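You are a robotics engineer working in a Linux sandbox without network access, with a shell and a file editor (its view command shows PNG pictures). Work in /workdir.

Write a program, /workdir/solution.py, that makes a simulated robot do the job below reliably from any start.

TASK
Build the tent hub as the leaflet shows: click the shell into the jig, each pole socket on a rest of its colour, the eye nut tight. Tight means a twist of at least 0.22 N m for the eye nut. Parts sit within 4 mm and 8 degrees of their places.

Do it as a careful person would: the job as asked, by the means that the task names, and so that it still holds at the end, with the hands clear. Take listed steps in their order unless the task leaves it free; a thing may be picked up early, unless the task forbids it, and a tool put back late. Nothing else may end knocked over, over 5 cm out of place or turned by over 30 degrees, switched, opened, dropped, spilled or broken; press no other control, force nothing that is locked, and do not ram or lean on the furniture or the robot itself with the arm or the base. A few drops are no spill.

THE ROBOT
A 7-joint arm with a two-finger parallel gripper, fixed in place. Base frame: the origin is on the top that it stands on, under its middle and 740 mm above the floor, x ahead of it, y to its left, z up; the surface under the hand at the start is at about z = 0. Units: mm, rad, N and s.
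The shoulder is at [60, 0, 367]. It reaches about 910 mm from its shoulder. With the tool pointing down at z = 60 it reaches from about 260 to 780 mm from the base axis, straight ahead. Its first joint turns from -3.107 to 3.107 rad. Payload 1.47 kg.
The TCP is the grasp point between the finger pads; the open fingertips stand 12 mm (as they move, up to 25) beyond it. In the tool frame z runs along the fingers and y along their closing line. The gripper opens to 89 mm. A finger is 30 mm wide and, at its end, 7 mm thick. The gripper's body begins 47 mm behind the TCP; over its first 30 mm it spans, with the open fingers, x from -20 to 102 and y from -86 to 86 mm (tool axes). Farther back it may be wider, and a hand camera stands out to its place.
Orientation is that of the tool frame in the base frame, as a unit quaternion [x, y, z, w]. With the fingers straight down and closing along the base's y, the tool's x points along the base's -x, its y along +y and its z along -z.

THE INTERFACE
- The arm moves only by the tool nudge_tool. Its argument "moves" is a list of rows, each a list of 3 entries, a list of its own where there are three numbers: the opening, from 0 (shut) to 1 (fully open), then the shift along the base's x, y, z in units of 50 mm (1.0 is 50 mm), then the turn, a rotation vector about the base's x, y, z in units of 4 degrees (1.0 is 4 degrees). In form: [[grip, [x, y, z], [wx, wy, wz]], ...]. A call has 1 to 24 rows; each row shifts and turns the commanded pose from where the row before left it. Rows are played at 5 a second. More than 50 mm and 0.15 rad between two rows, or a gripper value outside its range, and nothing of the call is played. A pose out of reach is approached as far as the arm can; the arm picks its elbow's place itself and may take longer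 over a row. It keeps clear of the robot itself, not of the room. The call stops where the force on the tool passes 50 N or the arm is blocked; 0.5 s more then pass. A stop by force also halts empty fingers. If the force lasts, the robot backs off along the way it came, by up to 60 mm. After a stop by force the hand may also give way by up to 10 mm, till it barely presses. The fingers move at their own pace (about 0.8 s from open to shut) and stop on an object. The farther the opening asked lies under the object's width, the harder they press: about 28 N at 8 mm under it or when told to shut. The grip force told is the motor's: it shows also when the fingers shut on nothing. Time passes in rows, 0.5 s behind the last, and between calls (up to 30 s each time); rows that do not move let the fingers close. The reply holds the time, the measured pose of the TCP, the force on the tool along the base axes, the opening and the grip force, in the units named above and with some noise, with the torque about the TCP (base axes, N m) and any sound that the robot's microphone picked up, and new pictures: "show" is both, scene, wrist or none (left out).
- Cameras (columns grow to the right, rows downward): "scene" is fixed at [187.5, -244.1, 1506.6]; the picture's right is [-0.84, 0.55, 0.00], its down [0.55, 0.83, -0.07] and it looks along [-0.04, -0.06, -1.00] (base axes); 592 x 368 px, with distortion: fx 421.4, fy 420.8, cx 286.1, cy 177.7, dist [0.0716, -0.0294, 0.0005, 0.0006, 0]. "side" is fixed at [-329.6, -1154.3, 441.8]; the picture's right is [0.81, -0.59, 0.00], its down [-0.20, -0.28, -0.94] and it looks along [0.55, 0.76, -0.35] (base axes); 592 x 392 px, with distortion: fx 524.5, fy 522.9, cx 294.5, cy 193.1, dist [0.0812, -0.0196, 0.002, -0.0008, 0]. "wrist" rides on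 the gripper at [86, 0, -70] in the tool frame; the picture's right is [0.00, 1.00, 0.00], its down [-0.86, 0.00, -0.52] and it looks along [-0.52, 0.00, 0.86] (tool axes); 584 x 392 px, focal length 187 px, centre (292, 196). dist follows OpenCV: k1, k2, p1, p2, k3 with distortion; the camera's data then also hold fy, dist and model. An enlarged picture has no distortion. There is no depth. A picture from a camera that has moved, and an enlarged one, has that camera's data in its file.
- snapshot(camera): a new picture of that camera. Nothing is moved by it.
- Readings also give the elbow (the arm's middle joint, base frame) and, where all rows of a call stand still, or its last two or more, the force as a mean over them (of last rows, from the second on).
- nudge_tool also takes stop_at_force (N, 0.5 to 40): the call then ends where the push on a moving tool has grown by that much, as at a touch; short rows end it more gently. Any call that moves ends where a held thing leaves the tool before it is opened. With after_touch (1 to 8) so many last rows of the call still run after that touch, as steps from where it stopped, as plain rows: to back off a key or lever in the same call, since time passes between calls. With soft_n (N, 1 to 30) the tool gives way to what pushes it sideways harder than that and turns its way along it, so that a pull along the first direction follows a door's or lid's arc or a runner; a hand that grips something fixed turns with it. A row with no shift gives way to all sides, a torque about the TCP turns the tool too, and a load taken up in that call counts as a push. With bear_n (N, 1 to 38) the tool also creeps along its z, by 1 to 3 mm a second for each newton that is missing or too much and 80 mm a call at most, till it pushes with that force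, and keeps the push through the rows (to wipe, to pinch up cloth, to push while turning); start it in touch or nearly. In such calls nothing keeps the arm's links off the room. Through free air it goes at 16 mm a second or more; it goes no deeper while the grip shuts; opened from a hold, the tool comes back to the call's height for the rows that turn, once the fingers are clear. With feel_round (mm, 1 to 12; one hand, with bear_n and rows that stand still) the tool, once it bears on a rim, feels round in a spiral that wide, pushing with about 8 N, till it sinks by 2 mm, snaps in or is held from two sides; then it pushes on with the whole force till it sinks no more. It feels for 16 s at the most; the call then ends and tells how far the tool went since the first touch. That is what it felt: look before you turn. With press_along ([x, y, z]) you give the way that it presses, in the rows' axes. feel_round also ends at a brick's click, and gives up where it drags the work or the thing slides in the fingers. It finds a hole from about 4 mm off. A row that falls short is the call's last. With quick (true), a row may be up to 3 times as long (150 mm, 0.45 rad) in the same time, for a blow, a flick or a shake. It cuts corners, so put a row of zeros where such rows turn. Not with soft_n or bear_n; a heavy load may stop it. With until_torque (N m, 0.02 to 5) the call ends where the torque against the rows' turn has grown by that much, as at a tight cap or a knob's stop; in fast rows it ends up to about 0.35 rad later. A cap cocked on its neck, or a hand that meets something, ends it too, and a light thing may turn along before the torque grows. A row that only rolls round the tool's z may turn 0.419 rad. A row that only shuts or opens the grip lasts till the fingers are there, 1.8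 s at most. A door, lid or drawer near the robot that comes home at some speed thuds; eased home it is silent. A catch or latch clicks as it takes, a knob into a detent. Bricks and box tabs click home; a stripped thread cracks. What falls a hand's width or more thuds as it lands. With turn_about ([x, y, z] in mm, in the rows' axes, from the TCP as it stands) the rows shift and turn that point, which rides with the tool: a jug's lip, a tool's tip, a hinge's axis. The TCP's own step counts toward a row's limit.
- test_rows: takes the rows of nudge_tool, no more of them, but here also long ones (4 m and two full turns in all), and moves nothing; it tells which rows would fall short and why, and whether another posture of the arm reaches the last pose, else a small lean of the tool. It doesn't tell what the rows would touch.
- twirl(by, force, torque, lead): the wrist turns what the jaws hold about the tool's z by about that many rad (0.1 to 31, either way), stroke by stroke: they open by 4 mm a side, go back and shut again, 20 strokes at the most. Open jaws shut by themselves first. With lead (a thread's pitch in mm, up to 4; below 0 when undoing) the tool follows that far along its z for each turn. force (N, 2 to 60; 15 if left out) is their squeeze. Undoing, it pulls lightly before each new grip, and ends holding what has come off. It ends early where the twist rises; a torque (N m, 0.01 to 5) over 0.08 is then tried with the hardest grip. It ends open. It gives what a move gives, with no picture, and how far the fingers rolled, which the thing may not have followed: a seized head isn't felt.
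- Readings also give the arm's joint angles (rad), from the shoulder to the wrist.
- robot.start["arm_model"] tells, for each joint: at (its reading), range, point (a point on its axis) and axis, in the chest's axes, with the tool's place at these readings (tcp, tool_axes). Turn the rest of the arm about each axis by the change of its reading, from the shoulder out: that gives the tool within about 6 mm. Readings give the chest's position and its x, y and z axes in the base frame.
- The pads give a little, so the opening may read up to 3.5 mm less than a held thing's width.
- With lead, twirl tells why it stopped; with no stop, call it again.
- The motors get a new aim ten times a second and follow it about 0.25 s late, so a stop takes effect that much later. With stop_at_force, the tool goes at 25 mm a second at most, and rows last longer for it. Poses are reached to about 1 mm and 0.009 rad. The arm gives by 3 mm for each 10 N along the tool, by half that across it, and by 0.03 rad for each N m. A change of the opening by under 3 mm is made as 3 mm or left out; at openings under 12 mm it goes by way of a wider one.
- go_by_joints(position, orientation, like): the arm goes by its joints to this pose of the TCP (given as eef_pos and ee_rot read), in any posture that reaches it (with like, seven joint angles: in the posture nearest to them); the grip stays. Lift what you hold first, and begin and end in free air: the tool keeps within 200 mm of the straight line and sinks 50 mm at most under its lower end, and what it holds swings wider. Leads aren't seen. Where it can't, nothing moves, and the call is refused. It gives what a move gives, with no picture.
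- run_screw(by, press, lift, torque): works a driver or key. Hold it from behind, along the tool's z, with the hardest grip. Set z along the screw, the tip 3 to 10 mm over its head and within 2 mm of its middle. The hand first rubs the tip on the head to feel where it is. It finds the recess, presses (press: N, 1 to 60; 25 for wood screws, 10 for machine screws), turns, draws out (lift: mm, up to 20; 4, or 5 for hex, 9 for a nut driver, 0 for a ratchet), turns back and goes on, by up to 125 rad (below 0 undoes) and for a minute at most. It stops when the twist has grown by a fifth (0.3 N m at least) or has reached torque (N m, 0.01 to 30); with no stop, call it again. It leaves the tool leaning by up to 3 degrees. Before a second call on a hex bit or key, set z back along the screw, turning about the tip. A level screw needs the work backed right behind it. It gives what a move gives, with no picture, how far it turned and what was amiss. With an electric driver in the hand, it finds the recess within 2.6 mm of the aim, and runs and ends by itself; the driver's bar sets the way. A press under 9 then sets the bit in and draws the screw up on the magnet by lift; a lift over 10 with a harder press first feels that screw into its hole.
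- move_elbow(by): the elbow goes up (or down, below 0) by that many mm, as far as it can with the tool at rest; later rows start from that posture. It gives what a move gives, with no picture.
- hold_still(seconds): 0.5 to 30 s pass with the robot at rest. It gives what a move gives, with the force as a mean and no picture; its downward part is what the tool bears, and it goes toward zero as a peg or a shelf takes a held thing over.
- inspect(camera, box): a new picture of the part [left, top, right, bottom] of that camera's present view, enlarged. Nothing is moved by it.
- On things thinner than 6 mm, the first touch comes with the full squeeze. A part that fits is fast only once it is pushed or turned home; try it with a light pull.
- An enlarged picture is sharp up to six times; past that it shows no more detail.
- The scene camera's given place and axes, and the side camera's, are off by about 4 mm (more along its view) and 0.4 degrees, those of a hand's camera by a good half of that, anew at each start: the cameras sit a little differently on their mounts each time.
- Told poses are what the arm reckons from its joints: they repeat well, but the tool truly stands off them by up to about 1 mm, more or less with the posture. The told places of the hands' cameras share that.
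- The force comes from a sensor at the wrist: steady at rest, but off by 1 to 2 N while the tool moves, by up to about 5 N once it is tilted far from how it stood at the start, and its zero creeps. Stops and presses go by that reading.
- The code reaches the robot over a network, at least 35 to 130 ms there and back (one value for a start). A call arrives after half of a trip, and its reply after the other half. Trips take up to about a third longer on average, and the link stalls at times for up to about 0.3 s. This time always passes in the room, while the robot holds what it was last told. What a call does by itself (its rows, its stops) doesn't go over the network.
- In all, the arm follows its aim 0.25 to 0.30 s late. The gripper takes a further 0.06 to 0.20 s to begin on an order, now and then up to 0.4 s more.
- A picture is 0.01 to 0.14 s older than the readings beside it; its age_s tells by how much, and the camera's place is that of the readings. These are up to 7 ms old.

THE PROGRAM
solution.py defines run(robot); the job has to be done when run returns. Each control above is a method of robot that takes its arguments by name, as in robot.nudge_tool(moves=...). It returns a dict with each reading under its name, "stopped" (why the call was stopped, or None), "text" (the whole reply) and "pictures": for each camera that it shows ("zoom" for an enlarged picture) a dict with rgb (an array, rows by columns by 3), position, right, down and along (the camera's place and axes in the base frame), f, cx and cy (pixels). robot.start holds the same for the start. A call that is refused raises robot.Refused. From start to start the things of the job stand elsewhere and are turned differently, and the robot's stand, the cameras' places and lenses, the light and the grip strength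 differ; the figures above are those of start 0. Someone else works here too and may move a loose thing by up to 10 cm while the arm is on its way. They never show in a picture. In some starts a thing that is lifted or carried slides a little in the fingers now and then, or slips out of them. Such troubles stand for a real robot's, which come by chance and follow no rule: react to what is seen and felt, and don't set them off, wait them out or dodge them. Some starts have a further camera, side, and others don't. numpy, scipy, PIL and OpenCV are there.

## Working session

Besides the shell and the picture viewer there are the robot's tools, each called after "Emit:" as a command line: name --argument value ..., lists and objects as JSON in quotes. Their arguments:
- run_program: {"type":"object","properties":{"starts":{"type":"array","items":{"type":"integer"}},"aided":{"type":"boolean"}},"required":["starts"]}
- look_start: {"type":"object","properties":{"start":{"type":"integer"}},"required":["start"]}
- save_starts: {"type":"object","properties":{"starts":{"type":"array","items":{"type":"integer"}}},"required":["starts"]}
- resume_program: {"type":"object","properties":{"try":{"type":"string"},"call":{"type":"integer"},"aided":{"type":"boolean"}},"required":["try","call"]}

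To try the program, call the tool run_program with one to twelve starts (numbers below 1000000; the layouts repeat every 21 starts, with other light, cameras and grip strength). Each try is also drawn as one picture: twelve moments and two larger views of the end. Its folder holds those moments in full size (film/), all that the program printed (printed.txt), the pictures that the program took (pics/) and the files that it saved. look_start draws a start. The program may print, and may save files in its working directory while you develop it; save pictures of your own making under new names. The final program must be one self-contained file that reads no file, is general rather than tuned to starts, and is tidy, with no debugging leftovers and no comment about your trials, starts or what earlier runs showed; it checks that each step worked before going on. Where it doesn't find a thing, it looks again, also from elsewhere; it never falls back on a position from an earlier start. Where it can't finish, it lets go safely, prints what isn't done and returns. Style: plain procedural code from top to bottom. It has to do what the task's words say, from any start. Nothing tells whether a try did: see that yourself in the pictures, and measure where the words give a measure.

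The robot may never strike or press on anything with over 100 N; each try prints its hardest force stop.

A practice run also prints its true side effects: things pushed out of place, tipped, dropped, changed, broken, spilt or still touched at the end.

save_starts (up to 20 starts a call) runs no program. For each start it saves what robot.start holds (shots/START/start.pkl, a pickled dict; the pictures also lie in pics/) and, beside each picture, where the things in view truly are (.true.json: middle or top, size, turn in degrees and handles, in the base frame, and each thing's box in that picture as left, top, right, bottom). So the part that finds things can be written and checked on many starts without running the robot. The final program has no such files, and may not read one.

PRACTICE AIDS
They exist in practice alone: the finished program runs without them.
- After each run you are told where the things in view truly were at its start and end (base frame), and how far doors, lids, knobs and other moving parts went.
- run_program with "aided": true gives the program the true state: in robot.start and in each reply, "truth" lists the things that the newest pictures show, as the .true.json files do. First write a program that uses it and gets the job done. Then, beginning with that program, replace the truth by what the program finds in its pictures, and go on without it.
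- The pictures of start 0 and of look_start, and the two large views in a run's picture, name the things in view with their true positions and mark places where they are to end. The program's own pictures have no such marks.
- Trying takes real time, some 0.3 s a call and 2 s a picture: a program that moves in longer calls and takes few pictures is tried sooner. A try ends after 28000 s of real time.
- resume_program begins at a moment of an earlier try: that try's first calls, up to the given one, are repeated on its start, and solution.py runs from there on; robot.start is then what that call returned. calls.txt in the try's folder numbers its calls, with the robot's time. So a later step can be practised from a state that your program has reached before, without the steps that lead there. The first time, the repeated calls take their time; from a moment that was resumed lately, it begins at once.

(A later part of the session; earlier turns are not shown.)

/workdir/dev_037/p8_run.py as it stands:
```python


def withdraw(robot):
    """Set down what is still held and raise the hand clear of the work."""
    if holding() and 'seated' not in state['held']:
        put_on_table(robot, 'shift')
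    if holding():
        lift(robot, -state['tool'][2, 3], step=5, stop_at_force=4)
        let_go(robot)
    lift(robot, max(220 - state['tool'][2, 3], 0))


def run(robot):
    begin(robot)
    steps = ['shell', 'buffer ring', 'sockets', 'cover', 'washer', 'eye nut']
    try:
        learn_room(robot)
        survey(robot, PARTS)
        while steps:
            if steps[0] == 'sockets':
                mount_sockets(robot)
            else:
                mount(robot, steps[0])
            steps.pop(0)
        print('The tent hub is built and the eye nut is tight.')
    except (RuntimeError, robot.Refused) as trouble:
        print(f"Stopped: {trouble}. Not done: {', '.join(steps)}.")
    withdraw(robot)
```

```bash
cd /workdir; cat dev/p7_task.py
```

```text
# ---------------------------------------------------------------- handling the parts

PITCH = 1.25
THREAD = 8.2
TWIST = 0.33
GIVE = 0.2
FORK = 13
# How high over its place a part is lined up, just before it can meet anything.
ENTRY = {'shell': 17, 'buffer ring': 51, 'red socket': 24, 'blue socket': 24, 'cover': 42, 'washer': 24, 'eye nut': 18}


def holding():
    return state['held'] is not None and abs(state['width'] - state['held_width']) < 2.5 and state['reply']['grasp_force'] > 3


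def grasp(robot, thing):
    """Shut the fingers on the part between them, gently on rubber. Tells whether it is there."""
    width, height, _ = GRIPS[kind_of(thing)]
    soft = thing['name'] == 'buffer ring'
    set_opening(robot, width - 4 if soft else 0)
    part = inv(state['tool']) @ thing['pose']
    part[1, 3] -= put(part, height * Z)[1]
    state.update(held=thing, held_width=width - 1.5 * soft, grip=inv(part))
    if not holding():
        state['held'] = None
    return holding()


def found_seated(thing):
    """Mark a part that needs no push or twist as seated, if it lies in one of its seats."""
    if thing['name'] not in ('shell', 'eye nut'):
        for pose in seats_for(thing['name']):
            if alike(thing['pose'], pose):
                thing.update(pose=pose, seated=True)
    return 'seated' in thing


def pick(robot, thing, errand):
    """Go over a part, look at it closely and take it. Tells whether it is in the hand."""
    looks = 0
    for _ in range(5):
        _, pose, joints, opening = plan_pick(thing, errand)
        if pose is None:
            return False
        hover = moved(pose, HOVER * Z)
        shift, turn = gap(state['tool'], hover)
        state['opening'] = opening
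        if looks and np.linalg.norm(shift) < 45 and np.linalg.norm(turn) < 0.5:
            break
        if travel(robot, hover, joints):
            stay(robot)
            looks, before = looks + 1, thing['pose']
            if not examine(robot, thing) or found_seated(thing):
                return False
            if looks > 2 and alike(thing['pose'], before):
                break
    else:
        return False
    state['tried'].append(pose)
    move(robot, [hover])
    if abs(state['width'] - opening) > 1.5:
        stay(robot)
    above = moved(pose, 20 * Z)
    if move(robot, [above], 10, stop_at_force=6):
        settle(robot, above, above[:3, 3])
        sink = 5.5 * (kind_of(thing) == 'eye nut')  # its flat eye is taken with the fingertips right down on the table
        if not lift(robot, pose[2, 3] - sink - state['tool'][2, 3], step=2.5, stop_at_force=4):
            lift(robot, 1)
    if state['tool'][2, 3] < pose[2, 3] + 4 and grasp(robot, thing):
        lift(robot, 35, step=10)
        return True
    set_opening(robot, opening)
    lift(robot, HOVER)
    return False


def let_go(robot):
    """Open the fingers and draw them up, noting where the part was left."""
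    state['held']['pose'] = state['tool'] @ inv(state['grip'])
    state['held'] = None
    set_opening(robot, state['width'] + 8)
    lift(robot, HOVER, step=12)


def put_aside(robot):
    """Give up the part that was taken, to look for it anew. If it is still in the fingers, however it sits there,
    it is first lowered over a free spot till it touches."""
    thing, tool = state['held'], state['tool']
    if stay(robot)['grasp_force'] > 3 and state['width'] > 3:
        place = put(tool, fingertip(state['width']) * Z) * [1, 1, 0]
        for spot in free_spots(thing):
            turn = (heading(outward(spot)) - heading(outward(place))) * Z
            if travel(robot, frame(spot + max(100 - tool[2, 3], 0) * Z, turn) @ frame(-place) @ tool):
                break
        lift(robot, -state['tool'][2, 3], step=4, stop_at_force=4)
        let_go(robot)
    else:
        thing['pose'], state['held'] = tool @ inv(state['grip']), None
    forget(thing)


def hover_for(target):
    """The tool's pose with the held part over its target, but drawn away from the robot's stand where that is near."""
    part = moved(target, HOVER * Z)
    room = depth(MODELS['stand']['shape'], put(part, corners_of(state['held']['name']))).min()
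    return moved(part, max(20 - room, 0) * outward(part[:3, 3])) @ state['grip']


def carry(robot, errand):
    """Bring the held part over its target and measure it there. Gives the target, or None."""
    targets, looked = targets_for(state['held'], errand), False
    for _ in range(5):
        wrist, weight = (-2.6, 4) if (state['held']['name'], errand) == ('eye nut', 'seat') else (state['joints'][6], 0.5)
        choices = (set_down_choices(state['held_width'], state['grip'], targets)
                   or set_down_choices(state['held_width'], state['grip'], targets, -1 if errand == 'seat' else -4))
        if not choices or not holding():
            return None
        _, target, joints = min(choices, key=lambda choice: choice[0] + weight * abs(choice[2][6] - wrist))
        hover = hover_for(target)
        shift, turn = gap(state['tool'], hover)
        if looked and np.linalg.norm(shift) < 25 and np.linalg.norm(turn) < 0.3:
            return target
        looked = travel(robot, hover, joints) and holding()
        if looked:
            examine_held(robot)
    return None


def height_over(target):
    return (state['tool'] @ inv(state['grip']) - target)[2, 3]


def set_down(robot, target, entry):
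    """Line the held part up at the entry height and lower it till it touches."""
    above = moved(target @ state['grip'], entry * Z)
    move(robot, [hover_for(target)])
    state['weight'] = state['force'][2]
    if move(robot, [above], 10, stop_at_force=8):
        settle(robot, above, target[:3, 3] + entry * Z)
        lift(robot, -entry - 3, step=2.2, stop_at_force=4)


def put_on_table(robot, errand):
    """Stand the held part up, or lay it down, on a free spot."""
    for _ in range(3):
        target = carry(robot, errand)
        if target is None:
            return
        set_down(robot, target, 12)
        if holding() and height_over(target) < 5:
            thing = state['held']
            let_go(robot)
            axis = thing['pose'][:3, 2]
            if errand == 'stand':
                thing['pose'] = moved(thing['pose'], -thing['pose'][2, 3] * Z, np.cross(axis, Z))
            thing['shifted'] = True
            return


def push(robot, thing):
    """Slide a part that can't be gripped into the open with the shut fingers. Tells whether that could be tried."""
    state['opening'] = 89
    if not any(travel(robot, vantage(middle_of(thing['name'], thing['pose']), 150, spin)) for spin in (0, 90, -90)):
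        return False
    stay(robot)
    if not examine(robot, thing):
        return False
    if np.isfinite(plan_pick(thing, 'shift')[0]):
        return True
    set_opening(robot, 0)
    plan = plan_push(thing)
    if plan is None or not travel(robot, moved(plan[0], HOVER * Z), plan[1]):
        return False
    first, _, last = plan
    way = (last - first)[:3, 3]
    state['tried'].append(first)
    if not move(robot, [first], 3, stop_at_force=4):
        lift(robot, -1.3)
    move(robot, [moved(state['aim'], way)], 4, stop_at_force=8)
    thing['pose'] = moved(thing['pose'], 0.7 * (state['tool'] - first)[:3, 3] * [1, 1, 0])
    move(robot, [moved(state['aim'], 3 * (Z - unit(way)))])
    lift(robot, HOVER, step=12)
    return True


def is_fast(robot):
    """Try what the fingers grip with a light pull."""
    rest, width = state['tool'], state['width']
    move(robot, [rest])
    for _ in range(8):
        if state['tool'][2, 3] > rest[2, 3] + 0.7 or abs(state['width'] - width) > 2:
            return False
        if state['force'][2] < state['weight'] - 3:
            return move(robot, [rest])
        lift(robot, 0.6)
    return False


def click_in(robot):
    """Press the shell home, giving way to the side, till it snaps in. Tells whether it holds."""
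    for _ in range(20):
        move(robot, [moved(state['aim'], GIVE * state['force'] * [1, 1, 0] - 1.5 * Z)])
        if state['clicked'] or state['force'][2] > 36:
            break
    state['clicked'] = is_fast(robot)
    return state['clicked']


def wind(robot, angle, swing, offset=np.zeros(3), **options):
    """Turn the nut down its thread, giving way to what pushes the hand. The offset leads from the nut's axis
    to the tool, in the tool's axes. Tells whether the nut ran freely."""
    count = int(np.ceil(angle / 0.8))
    for _ in range(count):
        turn, arm = -angle / count * Z, state['tool'][:3, :3] @ offset
        shift = put(frame(turn=turn), arm) - arm + PITCH * turn / 2 / np.pi + GIVE * np.clip(state['force'] - 1.5 * Z, -4, 4)
        if not move(robot, [moved(state['aim'], shift, turn)], swing=swing, **options):
            return False
    return True


def start_thread(robot):
    """Turn the nut, lightly pressed on the stud. Tells whether the thread has caught, and the shell still holds."""
    lift(robot, -1)
    wind(robot, 2.2 - state['joints'][6], 0.14, -inv(state['grip'])[:3, 3], until_torque=0.15)
    return is_fast(robot) or holding() and not state['clicked'] and click_in(robot)


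def goes_home(robot, target):
    """Get the held part, which touches near its seat, to stay there. Tells whether that worked."""
    name = state['held']['name']
    if name == 'eye nut':
        if height_over(target) < 4:
            return False
        state['grip'] = frame((height_over(target) - THREAD) * Z) @ state['grip']
        return start_thread(robot)
    if 'socket' in name:
        return -4 < height_over(target) < 7
    slack = 6.5 if name == 'shell' else 3
    if height_over(target) > slack:
        stay(robot, 2, bear_n=8, feel_round=3, press_along=[0, 0, -1])
        state['aim'] = moved(state['tool'], -2 * GIVE * state['force'])
        move(robot, [state['tool']])
    return height_over(target) < slack and holding() and (name != 'shell' or click_in(robot))


def straddle(robot, foot):
    """Turn the open hand back by half a turn and set the fingers round the nut's eye, with some play,
    so that they turn it like a fork and can't lever the shell out of the jig."""
    _, height, below = GRIPS['standing nut']
    pose = frame(foot + (height - below + fingertip(FORK)) * Z, (heading(state['tool'][:3, 1]) - np.pi / 2) * Z) @ frame(turn=np.pi * Y)
    move(robot, [moved(pose, turn=turn * Z) for turn in np.linspace(0, np.pi * (state['joints'][6] > 0.4), 4)], swing=0.14)
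    set_opening(robot, FORK)


def tighten(robot, foot):
    """Run the started nut down in half turns, then grip it and twist it tight. The foot is the middle of its
    lower face; gives that point at the end."""
    set_opening(robot, 52)
    for _ in range(24):
        straddle(robot, foot)
        first, zero = state['joints'][6], state['reply']['torque'][2]
        free = wind(robot, 2 - first, 0.066, until_torque=0.1)
        move(robot, [moved(state['aim'], turn=(FORK - GRIPS['standing nut'][0]) / 30 * Z)])
        if not (free and state['clicked']):
            set_opening(robot, 0)
        for _ in range(0 if free else 45):
            if state['reply']['torque'][2] - zero < TWIST:
                wind(robot, 0.02, 0.02)
        tight = state['reply']['torque'][2] - zero >= TWIST
        if not (state['clicked'] or any(click_in(robot) for _ in range(3))):
            raise RuntimeError('the shell has come loose from the jig')
        foot = np.append(state['aim'][:2, 3], foot[2] - PITCH * (state['joints'][6] - first) / 2 / np.pi)
        set_opening(robot, 52)
        if tight and state['clicked']:
            return foot
    raise RuntimeError('the eye nut does not get tight')


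def seat(robot):
    """Put the held part in its place on the jig and let go."""
    thing, name = state['held'], state['held']['name']
    for _ in range(3):
        target = carry(robot, 'seat')
        if target is None:
            return
        set_down(robot, target, ENTRY[name])
        if holding() and goes_home(robot, target):
            break
        move(robot, [moved(state['aim'], max(ENTRY[name] - height_over(target), 0) * Z), hover_for(target)], 10)
    else:
        return
    if name == 'eye nut':
        state['held'] = None
        end = tighten(robot, (state['tool'] @ inv(state['grip']))[:3, 3])
        lift(robot, HOVER, step=12)
        if abs(end[2] - target[2, 3]) > 3.5:
            raise RuntimeError('the eye nut has jammed before its seat')
    else:
        let_go(robot)
    state['aim'] = state['tool']
    if name == 'shell':
        jig_pose()[:2, 3] = target[:2, 3] = (target[:2, 3] + thing['pose'][:2, 3]) / 2
    if name == 'buffer ring':
        target = seats_for(name)[0]
    if name in ('shell', 'eye nut') or in_place(robot, thing, target):
        thing.update(pose=target, seated=True)


def next_errand(loose):
    """The loose part that is easiest to go on with, and what to do with it."""
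    plans = []
    for thing in loose:
        errand = 'stand' if kind_of(thing) == 'eye nut' else 'seat'
        plans.append((plan_pick(thing, errand)[0], thing, errand))
    cost, thing, errand = min(plans, key=lambda plan: plan[0])
    if cost < 14 or np.isfinite(cost) and thing.get('shifted'):
        return thing, errand
    shift, other = min(((plan_pick(t, 'shift')[0], t) for t in loose), key=lambda plan: plan[0])
    if np.isfinite(shift):
        return other, 'shift'
    return thing, errand if np.isfinite(cost) else 'push'


def handle(robot, thing, errand):
    """Do one errand with a part. A part that slips away or can't be got at is forgotten, to be looked for anew."""
    if errand == 'push':
        if not push(robot, thing):
            forget(thing)
    elif pick(robot, thing, errand):
        if errand == 'seat':
            seat(robot)
        if holding():
            put_on_table(robot, 'shift' if errand == 'seat' else errand)
        if state['held']:
            put_aside(robot)


def mount(robot, name):
    """Bring all parts of one kind into their places."""
    fruitless = 0
    for _ in range(12 + 4 * PARTS[name][0]):
        loose = [t for t in things_named(name) if 'seated' not in t]
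        if name in missing() and not (fruitless and loose):
            seek(robot, name, fruitless)
            fruitless = fruitless + 1 if name in missing() else 0
            if fruitless == 3:
                raise RuntimeError(f'the {name} was not found')
        elif loose:
            handle(robot, *next_errand(loose))
        else:
            return
    raise RuntimeError(f'the {name} could not be fitted')


def sockets_stay(robot):
    """Look at all sockets once more from above. One that has left its seat is forgotten."""
    doubtful = things_named('red socket') + things_named('blue socket')
    state['opening'] = 89
    for spin in (0, 90, -90, 45):
        if doubtful and travel(robot, station(jig_pose()[:3, 3] + 150 * Z, spin, 12)):
            stay(robot)
            doubtful = [thing for thing in doubtful if not in_place(robot, thing, thing['pose'])]
    for thing in doubtful:
        forget(thing)
    return not doubtful


def mount_sockets(robot):
    for _ in range(3):
        mount(robot, 'red socket')
        mount(robot, 'blue socket')
        if sockets_stay(robot):
            return
    raise RuntimeError('the sockets do not stay in their seats')


def begin(robot):
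    start, wrist = robot.start, robot.start['pictures']['wrist']
    state.clear()
    state.update(bias=np.zeros(3), clicked=False)
    note(start)
    state['bias'] = wrist['position'] - put(state['tool'], WRIST_CAMERA)
    note(start)
    state.update(arm=start['arm_model'], chest=frame(start['chest position']), aim=state['tool'], opening=89.0,
                 held=None, refused=[], tried=[], doubted=[], lost={}, table=[], things=[dict(name='stand', pose=np.eye(4))],
                 cameras=start['pictures'], fix={camera: np.eye(4) for camera in start['pictures']},
                 mount=inv(state['tool']) @ axes_of(wrist), surveyed=False)
```

```bash
cd /workdir; cat dev/p5_move.py dev/p6_find.py dev/p8_run.py
```

```text
# ---------------------------------------------------------------- moving and looking

WRIST_CAMERA = (85.7, 0, -69.8)


def note(reply):
    tool = frame(reply['eef_pos'] + state['bias'], Rotation.from_quat(reply['ee_rot']).as_rotvec())
    heard = reply['text'].partition('heard:')[2]
    state.update(reply=reply, tool=tool, joints=np.array(reply['joint angles']), width=reply['gripper_width'],
                 force=np.array(reply['contact_force']), clicked='snap' in heard or state['clicked'] and 'pop' not in heard)
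    if reply['stopped']:
        state['aim'] = tool
    return reply


def move(robot, poses, step=30, swing=0.12, **options):
    """Go through the poses in straight rows. Tells whether the arm got through unstopped."""
    rows = []
    for pose in poses:
        shift, turn = gap(state['aim'], pose)
        count = int(np.ceil(max(np.linalg.norm(shift) / step, np.linalg.norm(turn) / swing) - 1e-3))
        places = np.linspace(state['aim'][:3, 3], pose[:3, 3], count + 1).round(1)  # the arm takes steps of 0.1 mm
        rows += [[state['opening'] / 89, (way / 50).tolist(), (turn / count / 4 / DEG).tolist()] for way in np.diff(places, axis=0)]
        state['aim'] = pose
    return not any(note(robot.nudge_tool(moves=rows[i:i + 24], **options))['stopped'] for i in range(0, len(rows), 24))


def stay(robot, count=1, **options):
    return note(robot.nudge_tool(moves=[[state['opening'] / 89, [0, 0, 0], [0, 0, 0]]] * count, **options))


def set_opening(robot, opening):
    state['opening'] = float(np.clip(opening, 0, 89))
    stay(robot)


def lift(robot, height, **options):
    return move(robot, [moved(state['aim'], height * Z)], **options)


def settle(robot, pose, point):
    """Correct small lags of the joints, so that the point, which rides with the tool, is over its place."""
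    local = put(inv(pose), point)
    for _ in range(3):
        miss = point - put(state['tool'], local)
        if np.hypot(*miss[:2]) < 0.5 or not move(robot, [moved(state['aim'], 0.6 * miss * [1, 1, 0])]):
            return


def travel(robot, goal, joints=None):
    """Go to the goal round everything that is known. Tells whether the tool got there."""
    held = state['held']
    load = put(inv(state['grip']), corners_of(held['name'])) if held else np.zeros((1, 3))
    way = route(goal, postures(goal[None])[0][0] if joints is None else joints, load)
    if way is None:
        state['refused'].append(goal)
        return False
    up, legs, down = way
    if np.abs(up[-1] - state['tool']).max() > 2 and not move(robot, up):
        return False
    for pose, angles in legs:
        try:
            note(robot.go_by_joints(position=(pose[:3, 3] - state['bias']).tolist(), like=angles.tolist(),
                                    orientation=Rotation.from_matrix(pose[:3, :3]).as_quat().tolist()))
        except robot.Refused:
            state['refused'].append(goal)
            return False
        if state['reply']['stopped']:
            return False
        state['aim'] = pose
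    return move(robot, down)


def camera_view(camera):
    """Where a camera is now, as a view without a picture."""
    picture = state['cameras'][camera]
    pose = state['tool'] @ state['mount'] if camera == 'wrist' else axes_of(picture)
    return dict(pose=pose @ state['fix'][camera], f=picture['f'], centre=np.array([picture['cx'], picture['cy']]),
                size=np.array(picture['rgb'].shape[1::-1]), screens=[])


def take(robot, camera, centre, zoom):
    """An enlarged view round a pixel of the camera."""
    size = camera_view(camera)['size']
    half = size / 2 / np.clip(zoom, 1, 6)
    centre = np.clip(centre, half, size - half)
    picture = robot.inspect(camera=camera, box=np.round([*(centre - half), *(centre + half)]).tolist())['pictures']['zoom']
    screens = [(MODELS[t['name']]['shape'], t['pose']) for t in things_named('leaflet') + things_named('stand')]
    return view_of(picture, axes_of(picture) @ state['fix'][camera], screens + [(hand_shape(state['width'])[1:], state['tool'])])


def look(robot, points, margin, camera='wrist'):
    """A view that holds the points and a margin round them."""
    whole = camera_view(camera)
    pixels = project(whole, points)
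    span = np.ptp(pixels, axis=0) + 2 * margin / pixel_size(whole, points.mean(0))
    return take(robot, camera, (pixels.min(0) + pixels.max(0)) / 2, (whole['size'] / span).min())


# ---------------------------------------------------------------- knowing where things are

# The parts in the leaflet's order: how many there are, and the mark above which a sighting is trusted.
PARTS = {'shell': (1, 0.36), 'buffer ring': (1, 0.6), 'red socket': (2, 0.45), 'blue socket': (4, 0.45),
         'cover': (1, 0.66), 'washer': (1, 0.57), 'eye nut': (1, 0.41)}
# How far a dropped part's axis may lean from upright, and how it may be turned about that axis (degrees).
RESTING = {'shell': ((0, 14, 28), range(0, 60, 8)), 'buffer ring': (range(0, 91, 18), [0]),
           'red socket': (range(54, 127, 12), [0]), 'blue socket': (range(54, 127, 12), [0]),
           'cover': (range(0, 41, 10), [0]), 'washer': (range(0, 91, 18), [0]), 'eye nut': ((0, 68, 86, 104, 122), (65, 90, 115))}
FLAT = [20, 20, 0.05, 0.001, 0.001, 0.3]


def station(place, spin=0, pitch=0):
    """The tool pointing down, its camera turned by the spin from outward and raised by the pitch (degrees)."""
    return (frame(place, (heading(outward(place)) + spin * DEG) * Z) @ frame(turn=np.pi * X) @ frame(turn=pitch * DEG * Y))


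def vantage(place, height, spin):
    """A pose in easy reach, over the place or near it, in which the tool points at the place."""
    spot = SHOULDER + np.clip(radius(place), 320, 600) * outward(place) + height * Z
    lean = np.cross(-Z, unit(place * [1, 1, 0] - spot))
    return moved(station(spot, spin), turn=lean)


def jig_pose():
    return things_named('jig')[0]['pose']


def grounded(places):
    """The places, set on the table, the jig or the socket rest."""
    places = places * [1, 1, 0]
    for thing in things_named('jig') + things_named('socket rest'):
        plate = MODELS[thing['name']]['shape'][:1]
        places[depth(plate, put(inv(thing['pose']), places + Z)) < 0, 2] = plate[0]['corners'][:, 2].max()
    return places


def find_jig(robot):
    """Look for the jig from above the start, then from further places. Gives its rough pose and the views."""
    views = []
    lift(robot, max(380 - state['tool'][2, 3], 0))
    first = state['tool']
    for swing, inward in ((0, 0), (0, 1), (25, 1), (-25, 1), (55, 1), (-55, 1)):
        if inward:
            place = SHOULDER + put(frame(turn=swing * DEG * Z), 330 * outward(first[:3, 3])) + 420 * Z
            travel(robot, station(place, (heading(first[:3, 0]) - heading(outward(first[:3, 3]))) / DEG))
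        views += [take(robot, camera, np.zeros(2), 1) for camera in ('scene', 'wrist')]
        fits = [fit([view], 'jig', pose, FLAT, (8, 5, 3, 2)) for view in views[-2:]
                for _, pose in search([view], 'jig', grid(800, 6) + SHOULDER, 6)]
        if fits and max(good for _, good in fits) > 0.33:
            return max(fits, key=lambda result: result[1])[0], views
    raise RuntimeError('the jig was not found')


def learn_room(robot):
    """Find the jig and the leaflet, calibrate the wrist camera on the jig and read the colours of its rests."""
    jig, views = find_jig(robot)
    centre = jig[:3, 3]
    spin = np.angle(np.exp(1j * (heading(state['tool'][:3, 0]) - heading(outward(state['tool'][:3, 3]))))) / DEG
    travel(robot, station(centre + 380 * Z, spin))
    places = grid(300, 8)
    for spin, pitch in ((0, 18), (80, 15), (-80, 15), (150, 15)):
        travel(robot, station(centre + 380 * Z, spin, pitch))
        views += [take(robot, camera, np.zeros(2), 1) for camera in ('scene', 'wrist')]
        found = search(views[-5:], 'leaflet', centre + places[np.linalg.norm(places, axis=1) > 125], 8, facing=centre)
        leaflet = fit(views[-5:], 'leaflet', found[0][1], FLAT, (12, 8, 5, 3))[0]
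        if max(quality(view, 'leaflet', leaflet) * share_seen(view, 'leaflet', leaflet) for view in views) > 0.33:
            break
    else:
        raise RuntimeError('the leaflet was not found')
    state['things'] += [dict(name='leaflet', pose=leaflet), dict(name='jig', pose=jig)]

    close = []
    for spin, pitch, height in ((0, 18, 150), (-95, 0, 130), (95, 0, 130), (0, 0, 90)):
        if travel(robot, station(centre + height * Z, spin, pitch)):
            close.append(look(robot, put(jig, corners_of('jig')), 25))
    found = search(close, 'jig', centre + grid(36, 3), 3) if len(close) > 2 else []
    if found:
        jig, state['fix']['wrist'] = calibrate(close, found[0][1])
    if not found or np.median([quality(view, 'jig', jig) for view in close]) < 0.25:
        raise RuntimeError('the jig could not be measured')
    things_named('jig')[0]['pose'] = jig
    rests = put(jig, 104 * around(SIXTHS[:, None] + np.linspace(-0.12, 0.12, 7)) + 17 * Z)
    colours = np.sum([sample(view['rgb'], project(view, rests)) * in_sight(view, rests)[..., None] for view in close], (0, 2))
    reds = np.argsort(colours[:, 2] / colours[:, 0])[:2]
    state['rests'] = ['red socket' if i in reds else 'blue socket' for i in range(6)]


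def missing():
    return [name for name, (count, _) in PARTS.items() if len(things_named(name)) < count]


def forget(thing):
    state['things'] = others(thing)
    state['lost'][thing['name']] = middle_of(thing['name'], thing['pose']) * [1, 1, 0]


def overlaps(name, pose, margin=5):
    """Whether a part at this pose would be where another one is known to be."""
    def inside(a, b):
        return np.mean(depth(MODELS[a[0]]['shape'], put(inv(a[1]) @ b[1], MODELS[b[0]]['painted'])) < margin) > 0.3
    return any(inside((t['name'], t['pose']), (name, pose)) or inside((name, pose), (t['name'], t['pose']))
               for t in state['things'] if t['name'] in PARTS)


def adopt(sightings, lowest):
    for mark, name, pose in sorted(sightings, key=lambda sighting: -sighting[0]):
        middle = middle_of(name, pose)
        doubted = any(name == other and np.linalg.norm((middle - place)[:2]) < 15 for other, place in state['doubted'])
        if mark > lowest + 0.1 * doubted and name in missing() and not overlaps(name, pose):
            state['things'].append(dict(name=name, pose=pose))
            if abs(middle[2]) < 12 and not grounded(middle[None])[0, 2]:
                state['table'].append(middle)


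def scan(view):
    """Sightings of the missing parts in a view, as (mark, name, pose)."""
    places = jig_pose()[:3, 3] + grid(640, 3)
    places = places[(radius(places) < 950) & in_sight(view, places)]
    sightings = []
    for name in missing():
        for score, pose in search([view], name, grounded(places), 3, 2 * PARTS[name][0] + 1):
            pose, good = fit([view], name, pose, [5, 5, 0.3, 0.01, 0.01, 0.3], (4, 3, 2, 1.5))
            sightings.append(((score + good) / 2 - PARTS[name][1] - max(0.85 - share_seen(view, name, pose), 0), name, pose))
    return sightings


def find_board(view):
    """Keep the best sighting of the socket rest, which is in the way of the fingers."""
    places = grid(480, 6)
    for score, pose in search([view], 'socket rest', jig_pose()[:3, 3] + places[np.linalg.norm(places, axis=1) > 170], 6):
        pose, good = max((fit([view], 'socket rest', pose @ frame(turn=turn * Z), FLAT, (8, 5, 3, 2)) for turn in (0, np.pi)),
                         key=lambda result: result[1])
        if (score + good) / 2 > max([0.42] + [t['mark'] for t in things_named('socket rest')]):
            state['things'] = [t for t in state['things'] if t['name'] != 'socket rest']
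            state['things'].append(dict(name='socket rest', pose=pose, mark=(score + good) / 2))


def survey(robot, wanted, spin=0):
    """Look over the table patch by patch, from several places and with both cameras, till the wanted parts are found."""
    table, sightings = things_named('leaflet')[0]['pose'].copy(), []
    table[:3, 3] = jig_pose()[:3, 3]
    patches = put(table, [(x, y, 0) for x in (0, -220, 220, -440, 440) for y in (-140, 100)])
    for along, turn, camera in ((-300, 0, 'wrist'), (0, 0, 'wrist'), (300, 0, 'wrist'), (300, 0, 'scene'),
                                (-300, 90, 'scene'), (-300, 90, 'wrist'), (300, -90, 'wrist')):
        place = put(table, along * X)
        board_sure = state['surveyed'] or any(t['mark'] > 0.55 for t in things_named('socket rest'))
        if board_sure and not set(wanted) & set(missing()):
            break
        if not travel(robot, vantage(place, 360, spin + turn)):
            continue
        if not board_sure:
            find_board(take(robot, camera, np.zeros(2), 1))
        for patch in patches:
            near = abs(put(inv(table), patch)[0] - along) < 170
            if set(wanted) & set(missing()) and in_sight(camera_view(camera), patch[None])[0] and near == (camera == 'wrist'):
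                sightings += scan(look(robot, patch[None], 165, camera))
                adopt(sightings, 0)
    adopt(sightings, -0.1)
    state['surveyed'] = True


def likely_places(views, name, centre):
    """The places round the centre where a part can rest and the views show its colour and some edges."""
    places = np.vstack([centre + grid(150, 3) + height * Z for height in range(0, 84, 4)])
    room = room_near(centre, 1, state['things'])
    places = places[(places[:, 2] < 30) | (clearance(room, places[:, None] - 25 * Z, 0) < MODELS[name]['size'])]
    for thing in state['things']:
        places = places[depth(MODELS[thing['name']]['shape'], put(inv(thing['pose']), places)) > -1]
    marks = []
    for view in views:
        colour, edges = (cv2.GaussianBlur(np.float32(image), (0, 0), 6 / pixel_size(view, centre))
                         for image in (tinted(name, view['rgb']), np.linalg.norm(edge_field(view, 1), axis=-1)))
        marks.append(map_coordinates(colour * edges, project(view, places).T[::-1], order=1))
    return places[np.argsort(-np.sqrt(marks).mean(0))[:6000]]


def any_attitudes(name):
    """The ways in which a part may have come to rest, with its middle at the origin."""
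    leans, spins = RESTING[name]
    middle, step = frame(-middle_of(name, np.eye(4))), 5 / MODELS[name]['size']
    return [frame(turn=turn * Z) @ frame(turn=lean * DEG * Y) @ frame(turn=spin * DEG * Z) @ middle
            for lean in leans for spin in (spins if lean or name != 'eye nut' else range(0, 180, 12))
            for turn in np.linspace(0, 2 * np.pi, int(2 * np.pi * np.sin(lean * DEG) / step) + 1, endpoint=False)]


def locate(views, name, centre):
    """The best sighting of a part that lies anyhow near the centre, as (mark, name, pose)."""
    sightings = [(-1, name, None)]
    for view in views:
        view['screens'] += [(MODELS[t['name']]['shape'], t['pose']) for t in state['things'] if t['name'] in PARTS]
        for twin in things_named(name):
            pixels = project(view, put(twin['pose'], corners_of(name))).round().clip(-9999, 9999)
            cv2.fillConvexPoly(view['rgb'], cv2.convexHull(np.int32(pixels)), 0)
    for _, pose in search(views, name, likely_places(views, name, centre), 3, 10, any_attitudes(name)):
        pose = fit(views, name, pose, [8, 8, 8, 0.3, 0.3, 0.3], (5, 4, 3, 3, 2, 1.5, 1))[0]
        marks = [quality(view, name, pose) * min(share_seen(view, name, pose) / 0.7, 1) for view in views]
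        sunk = max(-put(pose, corners_of(name))[:, 2].min(), 0)
        if sunk < 6 and not overlaps(name, pose, 1):
            sightings.append((np.mean(marks) - min(PARTS[name][1], 0.55), name, moved(pose, sunk * Z)))
    return max(sightings, key=lambda sighting: sighting[0])


def seek(robot, name, attempt):
    """Look for a missing part from three sides of the place where it was lost, then over the whole table."""
    place, spin = state['lost'].get(name), (0, 40, -40)[attempt % 3]
    if place is not None:
        state['opening'], views = 89, []
        for turn in (100, 0, -100):
            if travel(robot, vantage(place, 220, spin + turn)):
                stay(robot)
                views.append(look(robot, place[None], 150))
        mark, _, pose = locate(views, name, place) if len(views) > 1 else (-1, name, None)
        if mark > -0.1:
            state['things'].append(dict(name=name, pose=pose))
            return
    survey(robot, [name], spin)


def refit(view, thing, reach):
    """The best pose of a thing near where it was, and the quality of that fit."""
    name, pose = thing['name'], thing['pose']
    starts = [(pose, 0.04)]
    if name == 'socket rest':
        starts = [(pose @ frame(x * X, turn * Z), 0.06 * (x == 0) + 0.02 * (turn == 0)) for x in (0, -41, 41) for turn in (0, np.pi)]
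    elif reach:
        starts += [(start, 0) for _, start in search([view], name, grounded(middle_of(name, pose) + grid(reach, 2)), 2, 3)]
    fits = [(*fit([view], name, start, [5, 5, 0.05, 0.002, 0.002, 0.3], (5, 3, 2, 1.2, 0.8)), bonus) for start, bonus in starts]
    pose, good, _ = max(fits, key=lambda result: result[1] + result[2])
    if name != 'socket rest':
        loose, better = fit([view], name, pose, [5, 5, 5, 0.2, 0.2, 0.2], (5, 4, 3, 2, 1.5, 1, 0.8))
        sunk = max(-put(loose, corners_of(name))[:, 2].min(), 0)
        leans = np.linalg.norm(loose[2, :3] - pose[2, :3]) > 4 * DEG
        if better > good + (0.06 if leans and sunk < 2 else 0.17):
            return moved(loose, sunk * Z), better
    return pose, good


def examine(robot, thing):
    """Look closely at a loose part and at its neighbours. A part that isn't there is forgotten."""
    name = thing['name']
    view = look(robot, put(thing['pose'], corners_of(name)), 40)
    pose, good = refit(view, thing, 30)
    if good < 0.28 or share_seen(view, name, pose) < 0.4:
        state['doubted'].append((name, middle_of(name, thing['pose'])))
        forget(thing)
        return False
    thing['pose'] = pose
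    for other in others(thing):
        if other['name'] in (*PARTS, 'socket rest') and not other.get('seated') and share_seen(view, other['name'], other['pose']) > 0.45:
            pose, good = refit(view, other, 0)
            if good > (0.25 if other['name'] == 'socket rest' else 0.35):
                other['pose'] = pose
    return True


def alike(pose, seat):
    return np.linalg.norm((pose - seat)[:3, 3]) < 3.5 and pose[:3, 2] @ seat[:3, 2] > np.cos(6 * DEG)


def in_place(robot, thing, seat):
    """Whether a picture shows the part in its seat."""
    name = thing['name']
    view = look(robot, put(seat, corners_of(name)), 20)
    view['screens'] += [(MODELS[t['name']]['shape'], t['pose']) for t in others(thing) if t.get('seated')]
    view['edges only'] = True
    pose, good = fit([view], name, seat, [3, 3, 0.2, 0.01, 0.01, 0.05], (4, 3, 2, 1.2, 0.8))
    return good > 0.3 and alike(pose, seat)


def examine_held(robot):
    """Measure how the held part sits in the fingers. Tells whether it was seen there."""
    name, pose = state['held']['name'], inv(state['grip'])
    view = look(robot, put(state['tool'] @ pose, corners_of(name)), 10)
    stretch = np.diag([1, GRIPS[name][0] / state['width'] if name == 'buffer ring' else 1, 1, 1])
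    view.update({'pose': stretch @ state['mount'] @ state['fix']['wrist'], 'edges only': True,
                 'screens': [(hand_shape(state['width'])[1:], stretch)]})
    sunk = [fit([view], name, moved(pose, -slide * state['tool'][2, :3]), [0.2] * 3 + [0.005] * 3, (1.5, 1, 0.7, 0.5))
            for slide in np.arange(0, 13, 1.5)]
    snug, good = max(sunk, key=lambda result: result[1] + 0.04 * (result is sunk[0]))
    shifts, pad = grid(15, 1.5)[:, [0, 2, 1]], (fingertip(state['width']) - 5) * Z
    starts = []
    for pitch in np.arange(-30, 31, 6) * DEG:
        turned = frame(pad, pitch * Y) @ frame(-pad) @ pose
        scores = agreement(view, name, turned, shifts, 1.5)
        starts.append((scores.max(), moved(turned, shifts[scores.argmax()])))
    slid, better = max((fit([view], name, start, [1, 0.5, 1, 0.02, 0.05, 0.05], (2.5, 1.5, 1, 0.7, 0.5))
                        for start in (snug, max(starts, key=lambda start: start[0])[1])), key=lambda result: result[1])
    if max(good, better) > 0.25:
        state['grip'] = inv(slid if better > good + 0.1 else snug)
    return max(good, better) > 0.25


def withdraw(robot):
    """Set down what is still held and raise the hand clear of the work."""
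    if state['held']:
        put_aside(robot)
    set_opening(robot, max(state['opening'], state['width'] + 8))
    lift(robot, max(220 - state['tool'][2, 3], 0))


def run(robot):
    begin(robot)
    steps = ['shell', 'buffer ring', 'sockets', 'cover', 'washer', 'eye nut']
    try:
        learn_room(robot)
        survey(robot, PARTS)
        while steps:
            if steps[0] == 'sockets':
                mount_sockets(robot)
            else:
                mount(robot, steps[0])
            steps.pop(0)
        print('The tent hub is built and the eye nut is tight.')
    except (RuntimeError, robot.Refused) as trouble:
        print(f"Stopped: {trouble}. Not done: {', '.join(steps)}.")
    withdraw(robot)
```

```bash
cd /workdir; cat dev/p1_geom.py dev/p2_shapes.py
```

```text
from itertools import product

import cv2
import numpy as np
from scipy.ndimage import map_coordinates
from scipy.spatial import ConvexHull
from scipy.spatial.transform import Rotation

X, Y, Z = np.eye(3)
DEG = np.pi / 180


# ---------------------------------------------------------------- poses (4 x 4, mm)

def frame(place=(0, 0, 0), turn=(0, 0, 0)):
    pose = np.eye(4)
    pose[:3, :3] = Rotation.from_rotvec(turn).as_matrix()
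    pose[:3, 3] = place
    return pose


def inv(pose):
    return np.linalg.inv(pose)


def put(pose, points):
    return np.asarray(points, float) @ pose[:3, :3].T + pose[:3, 3]


def unit(v):
    return v / (np.linalg.norm(v, axis=-1, keepdims=True) + 1e-12)


def moved(pose, shift=(0, 0, 0), turn=(0, 0, 0)):
    """The pose shifted, and turned about its own origin, along the base axes."""
    result = frame(pose[:3, 3] + shift, turn)
    result[:3, :3] = result[:3, :3] @ pose[:3, :3]
    return result


def gap(start, end):
    """The shift and the rotation vector from one pose to another."""
    return end[:3, 3] - start[:3, 3], Rotation.from_matrix(end[:3, :3] @ start[:3, :3].T).as_rotvec()


def heading(v):
    return np.arctan2(v[1], v[0])


def around(angle):
    angle = np.asarray(angle, float)
    return np.stack([np.cos(angle), np.sin(angle), 0 * angle], -1)


# ---------------------------------------------------------------- shapes: lists of convex solids

def solid(points, **curves):
    hull = ConvexHull(points)
    return dict(faces=np.unique(hull.equations.round(5), axis=0), corners=hull.points[hull.vertices], **curves)


def block(points):
    hull = ConvexHull(points)
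    lines = [hull.points[np.intersect1d(hull.simplices[i], hull.simplices[j])]
             for i, others in enumerate(hull.neighbors) for j in others
             if i < j and hull.equations[i, :3] @ hull.equations[j, :3] < 0.9]
    return solid(points, lines=lines)


def box(xs, ys, zs, pose=np.eye(4)):
    return block(put(pose, [(x, y, z) for x in xs for y in ys for z in zs]))


def prism(half, zs, angle):
    """An upright prism, mirrored about its x axis and turned by the angle."""
    return block(put(frame(turn=angle * Z), [(x, s * y, z) for x, y in half for s in (-1, 1) for z in zs]))


def tube(radius, low, high, hole=0):
    rim = radius * around(np.arange(24) * 15 * DEG)
    rims = [(r, z) for r in (radius, hole) if r for z in (low, high)]
    return solid(np.vstack([rim + low * Z, rim + high * Z]), rims=rims, side=(radius, low, high))


def ball(radius, z):
    points = [np.cos(a) * around(b) + np.sin(a) * Z for a in np.arange(-75, 76, 30) * DEG for b in np.arange(8) * 45 * DEG]
    return solid(radius * np.array(points) + z * Z, ball=(radius, z))


def hoop(radius, wire, z):
    rim = (radius + wire) * around(np.arange(12) * 30 * DEG)[:, [0, 2, 1]] + z * Z
    return solid(np.vstack([rim - wire * Y, rim + wire * Y]), hoop=(radius, wire, z))


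def depth(shape, points):
    """How far the points lie outside the shape (below 0: inside)."""
    return np.min([(points @ s['faces'][:, :3].T + s['faces'][:, 3]).max(-1) for s in shape], axis=0)


def hidden(shape, points, eye):
    """Which points the shape hides from the eye."""
    result = np.zeros(len(points), bool)
    for s in shape:
        if 'hoop' in s:
            continue
        near = points @ s['faces'][:, :3].T + s['faces'][:, 3] + 0.15
        rate = (eye - points) @ s['faces'][:, :3].T + 1e-9
        cross = -near / rate
        result |= np.where(rate < 0, cross, 0).max(1).clip(0) < np.where(rate > 0, cross, 1).min(1).clip(None, 1)
    return result


def outline(shape, eye, step):
    """Points and directions along the edges and contours that the eye sees, in the shape's axes."""
    points, ways = [], []

    def line(a, b):
        count = int(np.linalg.norm(b - a) / step)
        points.append(a + np.outer((np.arange(count) + 0.5) / max(count, 1), b - a))
        ways.append(np.tile(unit(b - a), (count, 1)))

    def circle(radius, u, v):
        angles = np.linspace(0, 2 * np.pi, max(8, int(2 * np.pi * radius / step)), endpoint=False)[:, None]
        return radius * (np.cos(angles) * u + np.sin(angles) * v), np.cos(angles) * v - np.sin(angles) * u

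    for s in shape:
        for a, b in s.get('lines', []):
            line(a, b)
        for radius, z in s.get('rims', []):
            rim, way = circle(radius, X, Y)
            points.append(rim + z * Z)
            ways.append(way)
        for centre, u, v in s.get('ovals', []):
            rim, way = circle(np.linalg.norm(u), unit(u), v / np.linalg.norm(u))
            points.append(rim + centre)
            ways.append(unit(way))
        if 'side' in s and np.hypot(*eye[:2]) > 1.5 * s['side'][0]:
            radius, low, high = s['side']
            for sign in (-1, 1):
                foot = radius * around(heading(eye) + sign * np.arccos(radius / np.hypot(*eye[:2])))
                line(foot + low * Z, foot + high * Z)
        if 'ball' in s:
            radius, z = s['ball']
            sight = unit(eye - z * Z)
            u = unit(np.cross(sight, Z))
            rim, way = circle(radius, u, np.cross(sight, u))
            points.append(rim + z * Z)
            ways.append(way)
        if 'hoop' in s:
            radius, wire, z = s['hoop']
            rim, way = circle(radius, X, Z)
            for sign in (-1, 1):
                points.append(rim + z * Z + sign * wire * unit(np.cross(way, eye - rim - z * Z)))
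                ways.append(way)
    points, ways = np.vstack(points), np.vstack(ways)
    seen = ~hidden(shape, points, eye)
    return points[seen], ways[seen]


# ---------------------------------------------------------------- the things of the job

SIXTHS = np.arange(6) * 60 * DEG


def jig_shape():
    rim = 124 * around((np.arange(24) + 0.5) * 15 * DEG)
    shape = [block(np.vstack([rim, rim + 12 * Z]))]
    recess = 17.9 * around((np.arange(7) + 0.5) * 60 * DEG) + 12 * Z
    shape[0]['lines'] += [recess[i:i + 2] for i in range(6)]
    prong = [(15.4, 16.3), (9.8, 16.3), (9.8, 24), (12.4, 28.4), (15.4, 28.4)]
    for angle in SIXTHS:
        turn = frame(turn=angle * Z)
        shape.append(box((98.3, 110.2), (-15.4, 15.4), (12, 16.3), turn))
        shape += [block(put(turn, [(x, side * y, z) for x in (98.3, 110.2) for y, z in prong])) for side in (-1, 1)]
    return shape


def shell_shape():
    shape = [tube(17, 0, 10), tube(47.6, 10, 14), tube(6.9, 14, 49.5), tube(4, 49.5, 65.5)]
    for angle in SIXTHS + 30 * DEG:
        shape.append(prism([(35.9, 14), (43.8, 18.5), (47.2, 6.6)], (14, 32), angle))
        shape.append(prism([(19.8, 0), (35.6, 9.1)], (14, 29.2), angle))
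    return shape


def leaflet_shape():
    """The leaning panel with its round drawings, its prop, and the wall behind it."""
    lean = frame(2 * Z, -29.7 * DEG * X)
    panel = box((-210.5, 210.5), (0, 3), (0, 304), lean)
    panel['lines'] = [line for line in panel['lines'] if put(inv(lean), line)[:, 1].max() < 1]
    panel['ovals'] = [(put(lean, [x, 0, z]), wide * X, high * lean[:3, 2]) for x, z, wide, high in (
        (-151, 228, 45.5, 32.5), (-50.5, 219.5, 42.5, 30), (-50.5, 235, 16, 14), (50.5, 211, 27.5, 23),
        (151, 219.5, 42.5, 30), (-151.5, 127, 35.5, 25), (-101.5, 50, 51, 36.5), (101, 47.5, 34.5, 34.5))]
    return [panel, solid([(x, y, z) for x in (-210, 210) for y, z in ((8, 0), (193, 0), (150, 255))]),
            solid(list(product((-500, 500), (200, 300), (0, 700))))]


def board_shape():
    pegs = [box((x - 1.5, x + 1.5), (y - 3, y + 3), (8, 17))
            for y in (-17, 39) for nest in np.arange(-2.5, 3) * 41 for x in (nest - 11.2, nest + 11.2)]
    return [box((-122, 122), (-56, 56), (0, 8))] + pegs


def spots(radius, z):
    return radius * around(np.arange(12) * 30 * DEG + 0.2) + z * Z


def model(shape, painted, size, repeat=0, lying=np.eye(4)):
    """A thing's shape, points that show its colour, its radius, the turn after which it looks
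    the same (0: any), and its pose when it lies on the table at the origin."""
    return dict(shape=shape, painted=painted, size=size, repeat=repeat * DEG, lying=lying)


SOCKET = model([tube(8.7, -16.7, 49, 5.5), tube(5, -40.2, -16.7), ball(9, -40.2)],
               5 * around(np.arange(12) * 1.1) + np.outer(np.linspace(-10, 44, 12), Z), 49, 360, frame(9 * Z, 90 * DEG * Y))
MODELS = {
    'jig': model(jig_shape(), spots(80, 12), 124, 60),
    'leaflet': model(leaflet_shape(), np.zeros((0, 3)), 260, 360),
    'socket rest': model(board_shape(), np.array([(x, y, 8) for x in (-105, -35, 35, 105) for y in (-40, 0, 48)]), 134, 180),
    'shell': model(shell_shape(), spots(30, 25), 48, 60),
    'cover': model([tube(48.1, 0, 3.7), tube(19, 3.7, 17.2, 7.5)], spots(36, 4), 48),
    'buffer ring': model([tube(18, 0, 16.3, 7.5)], spots(13, 16), 18),
    'red socket': SOCKET,
    'blue socket': SOCKET,
    'washer': model([tube(14.9, 0, 7.7, 4.5)], spots(10, 8), 15),
    'eye nut': model([tube(12, 0, 15), hoop(15.4, 4, 32)], spots(15.4, 0)[:, [0, 2, 1]] + 32 * Z, 27, 360,
                     frame([0, 25, 15], 104 * DEG * X)),
    'stand': model([box((-141, 137), (-130, 222), (68, 101)), tube(110, 0, 68), box((-10, 125), (-65, 65), (101, 400)),
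                    box((-140, -60), (130, 210), (101, 1200))], np.zeros((0, 3)), 260),
}


def corners_of(name):
    return np.vstack([np.vstack([s['corners'], s['corners'].mean(0)]) for s in MODELS[name]['shape']])


def fingertip(width):
    """How far the fingertips stand beyond the TCP at this opening."""
    return np.sqrt(55 ** 2 - (width / 2 - 9) ** 2) - 29.7


def hand_shape(width):
    """The camera, the body, its plug, the flange, and three pieces for each finger."""
    tip, inner = fingertip(width), width / 2
    shape = [box((75, 108), (-14, 14), (-103, -66)),
             block([(s * x, t * y, z) for s in (-1, 1) for t in (-1, 1) for x, y, z in ((22, 52, -43), (39, 47, -150))]),
             box((-59, -30), (-16, 16), (-128, -84)), box((-42, 42), (-50, 50), (-200, -150))]
    for side in (-1, 1):
        shape += [box((-15.5, 15.5), (side * inner, side * (inner + 7)), (tip - 46, tip)),
                  box((-10, 10), (side * (inner + 7), side * (inner + 13)), (tip - 56, tip - 12)),
                  block([(x, side * y, z) for x in (-10, 10) for y, z in (
                      (inner + 8, tip - 41), (inner + 18, tip - 43), (inner + 50, tip - 75), (inner + 5, tip - 70),
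                      (50, -100))])]
    return shape
```

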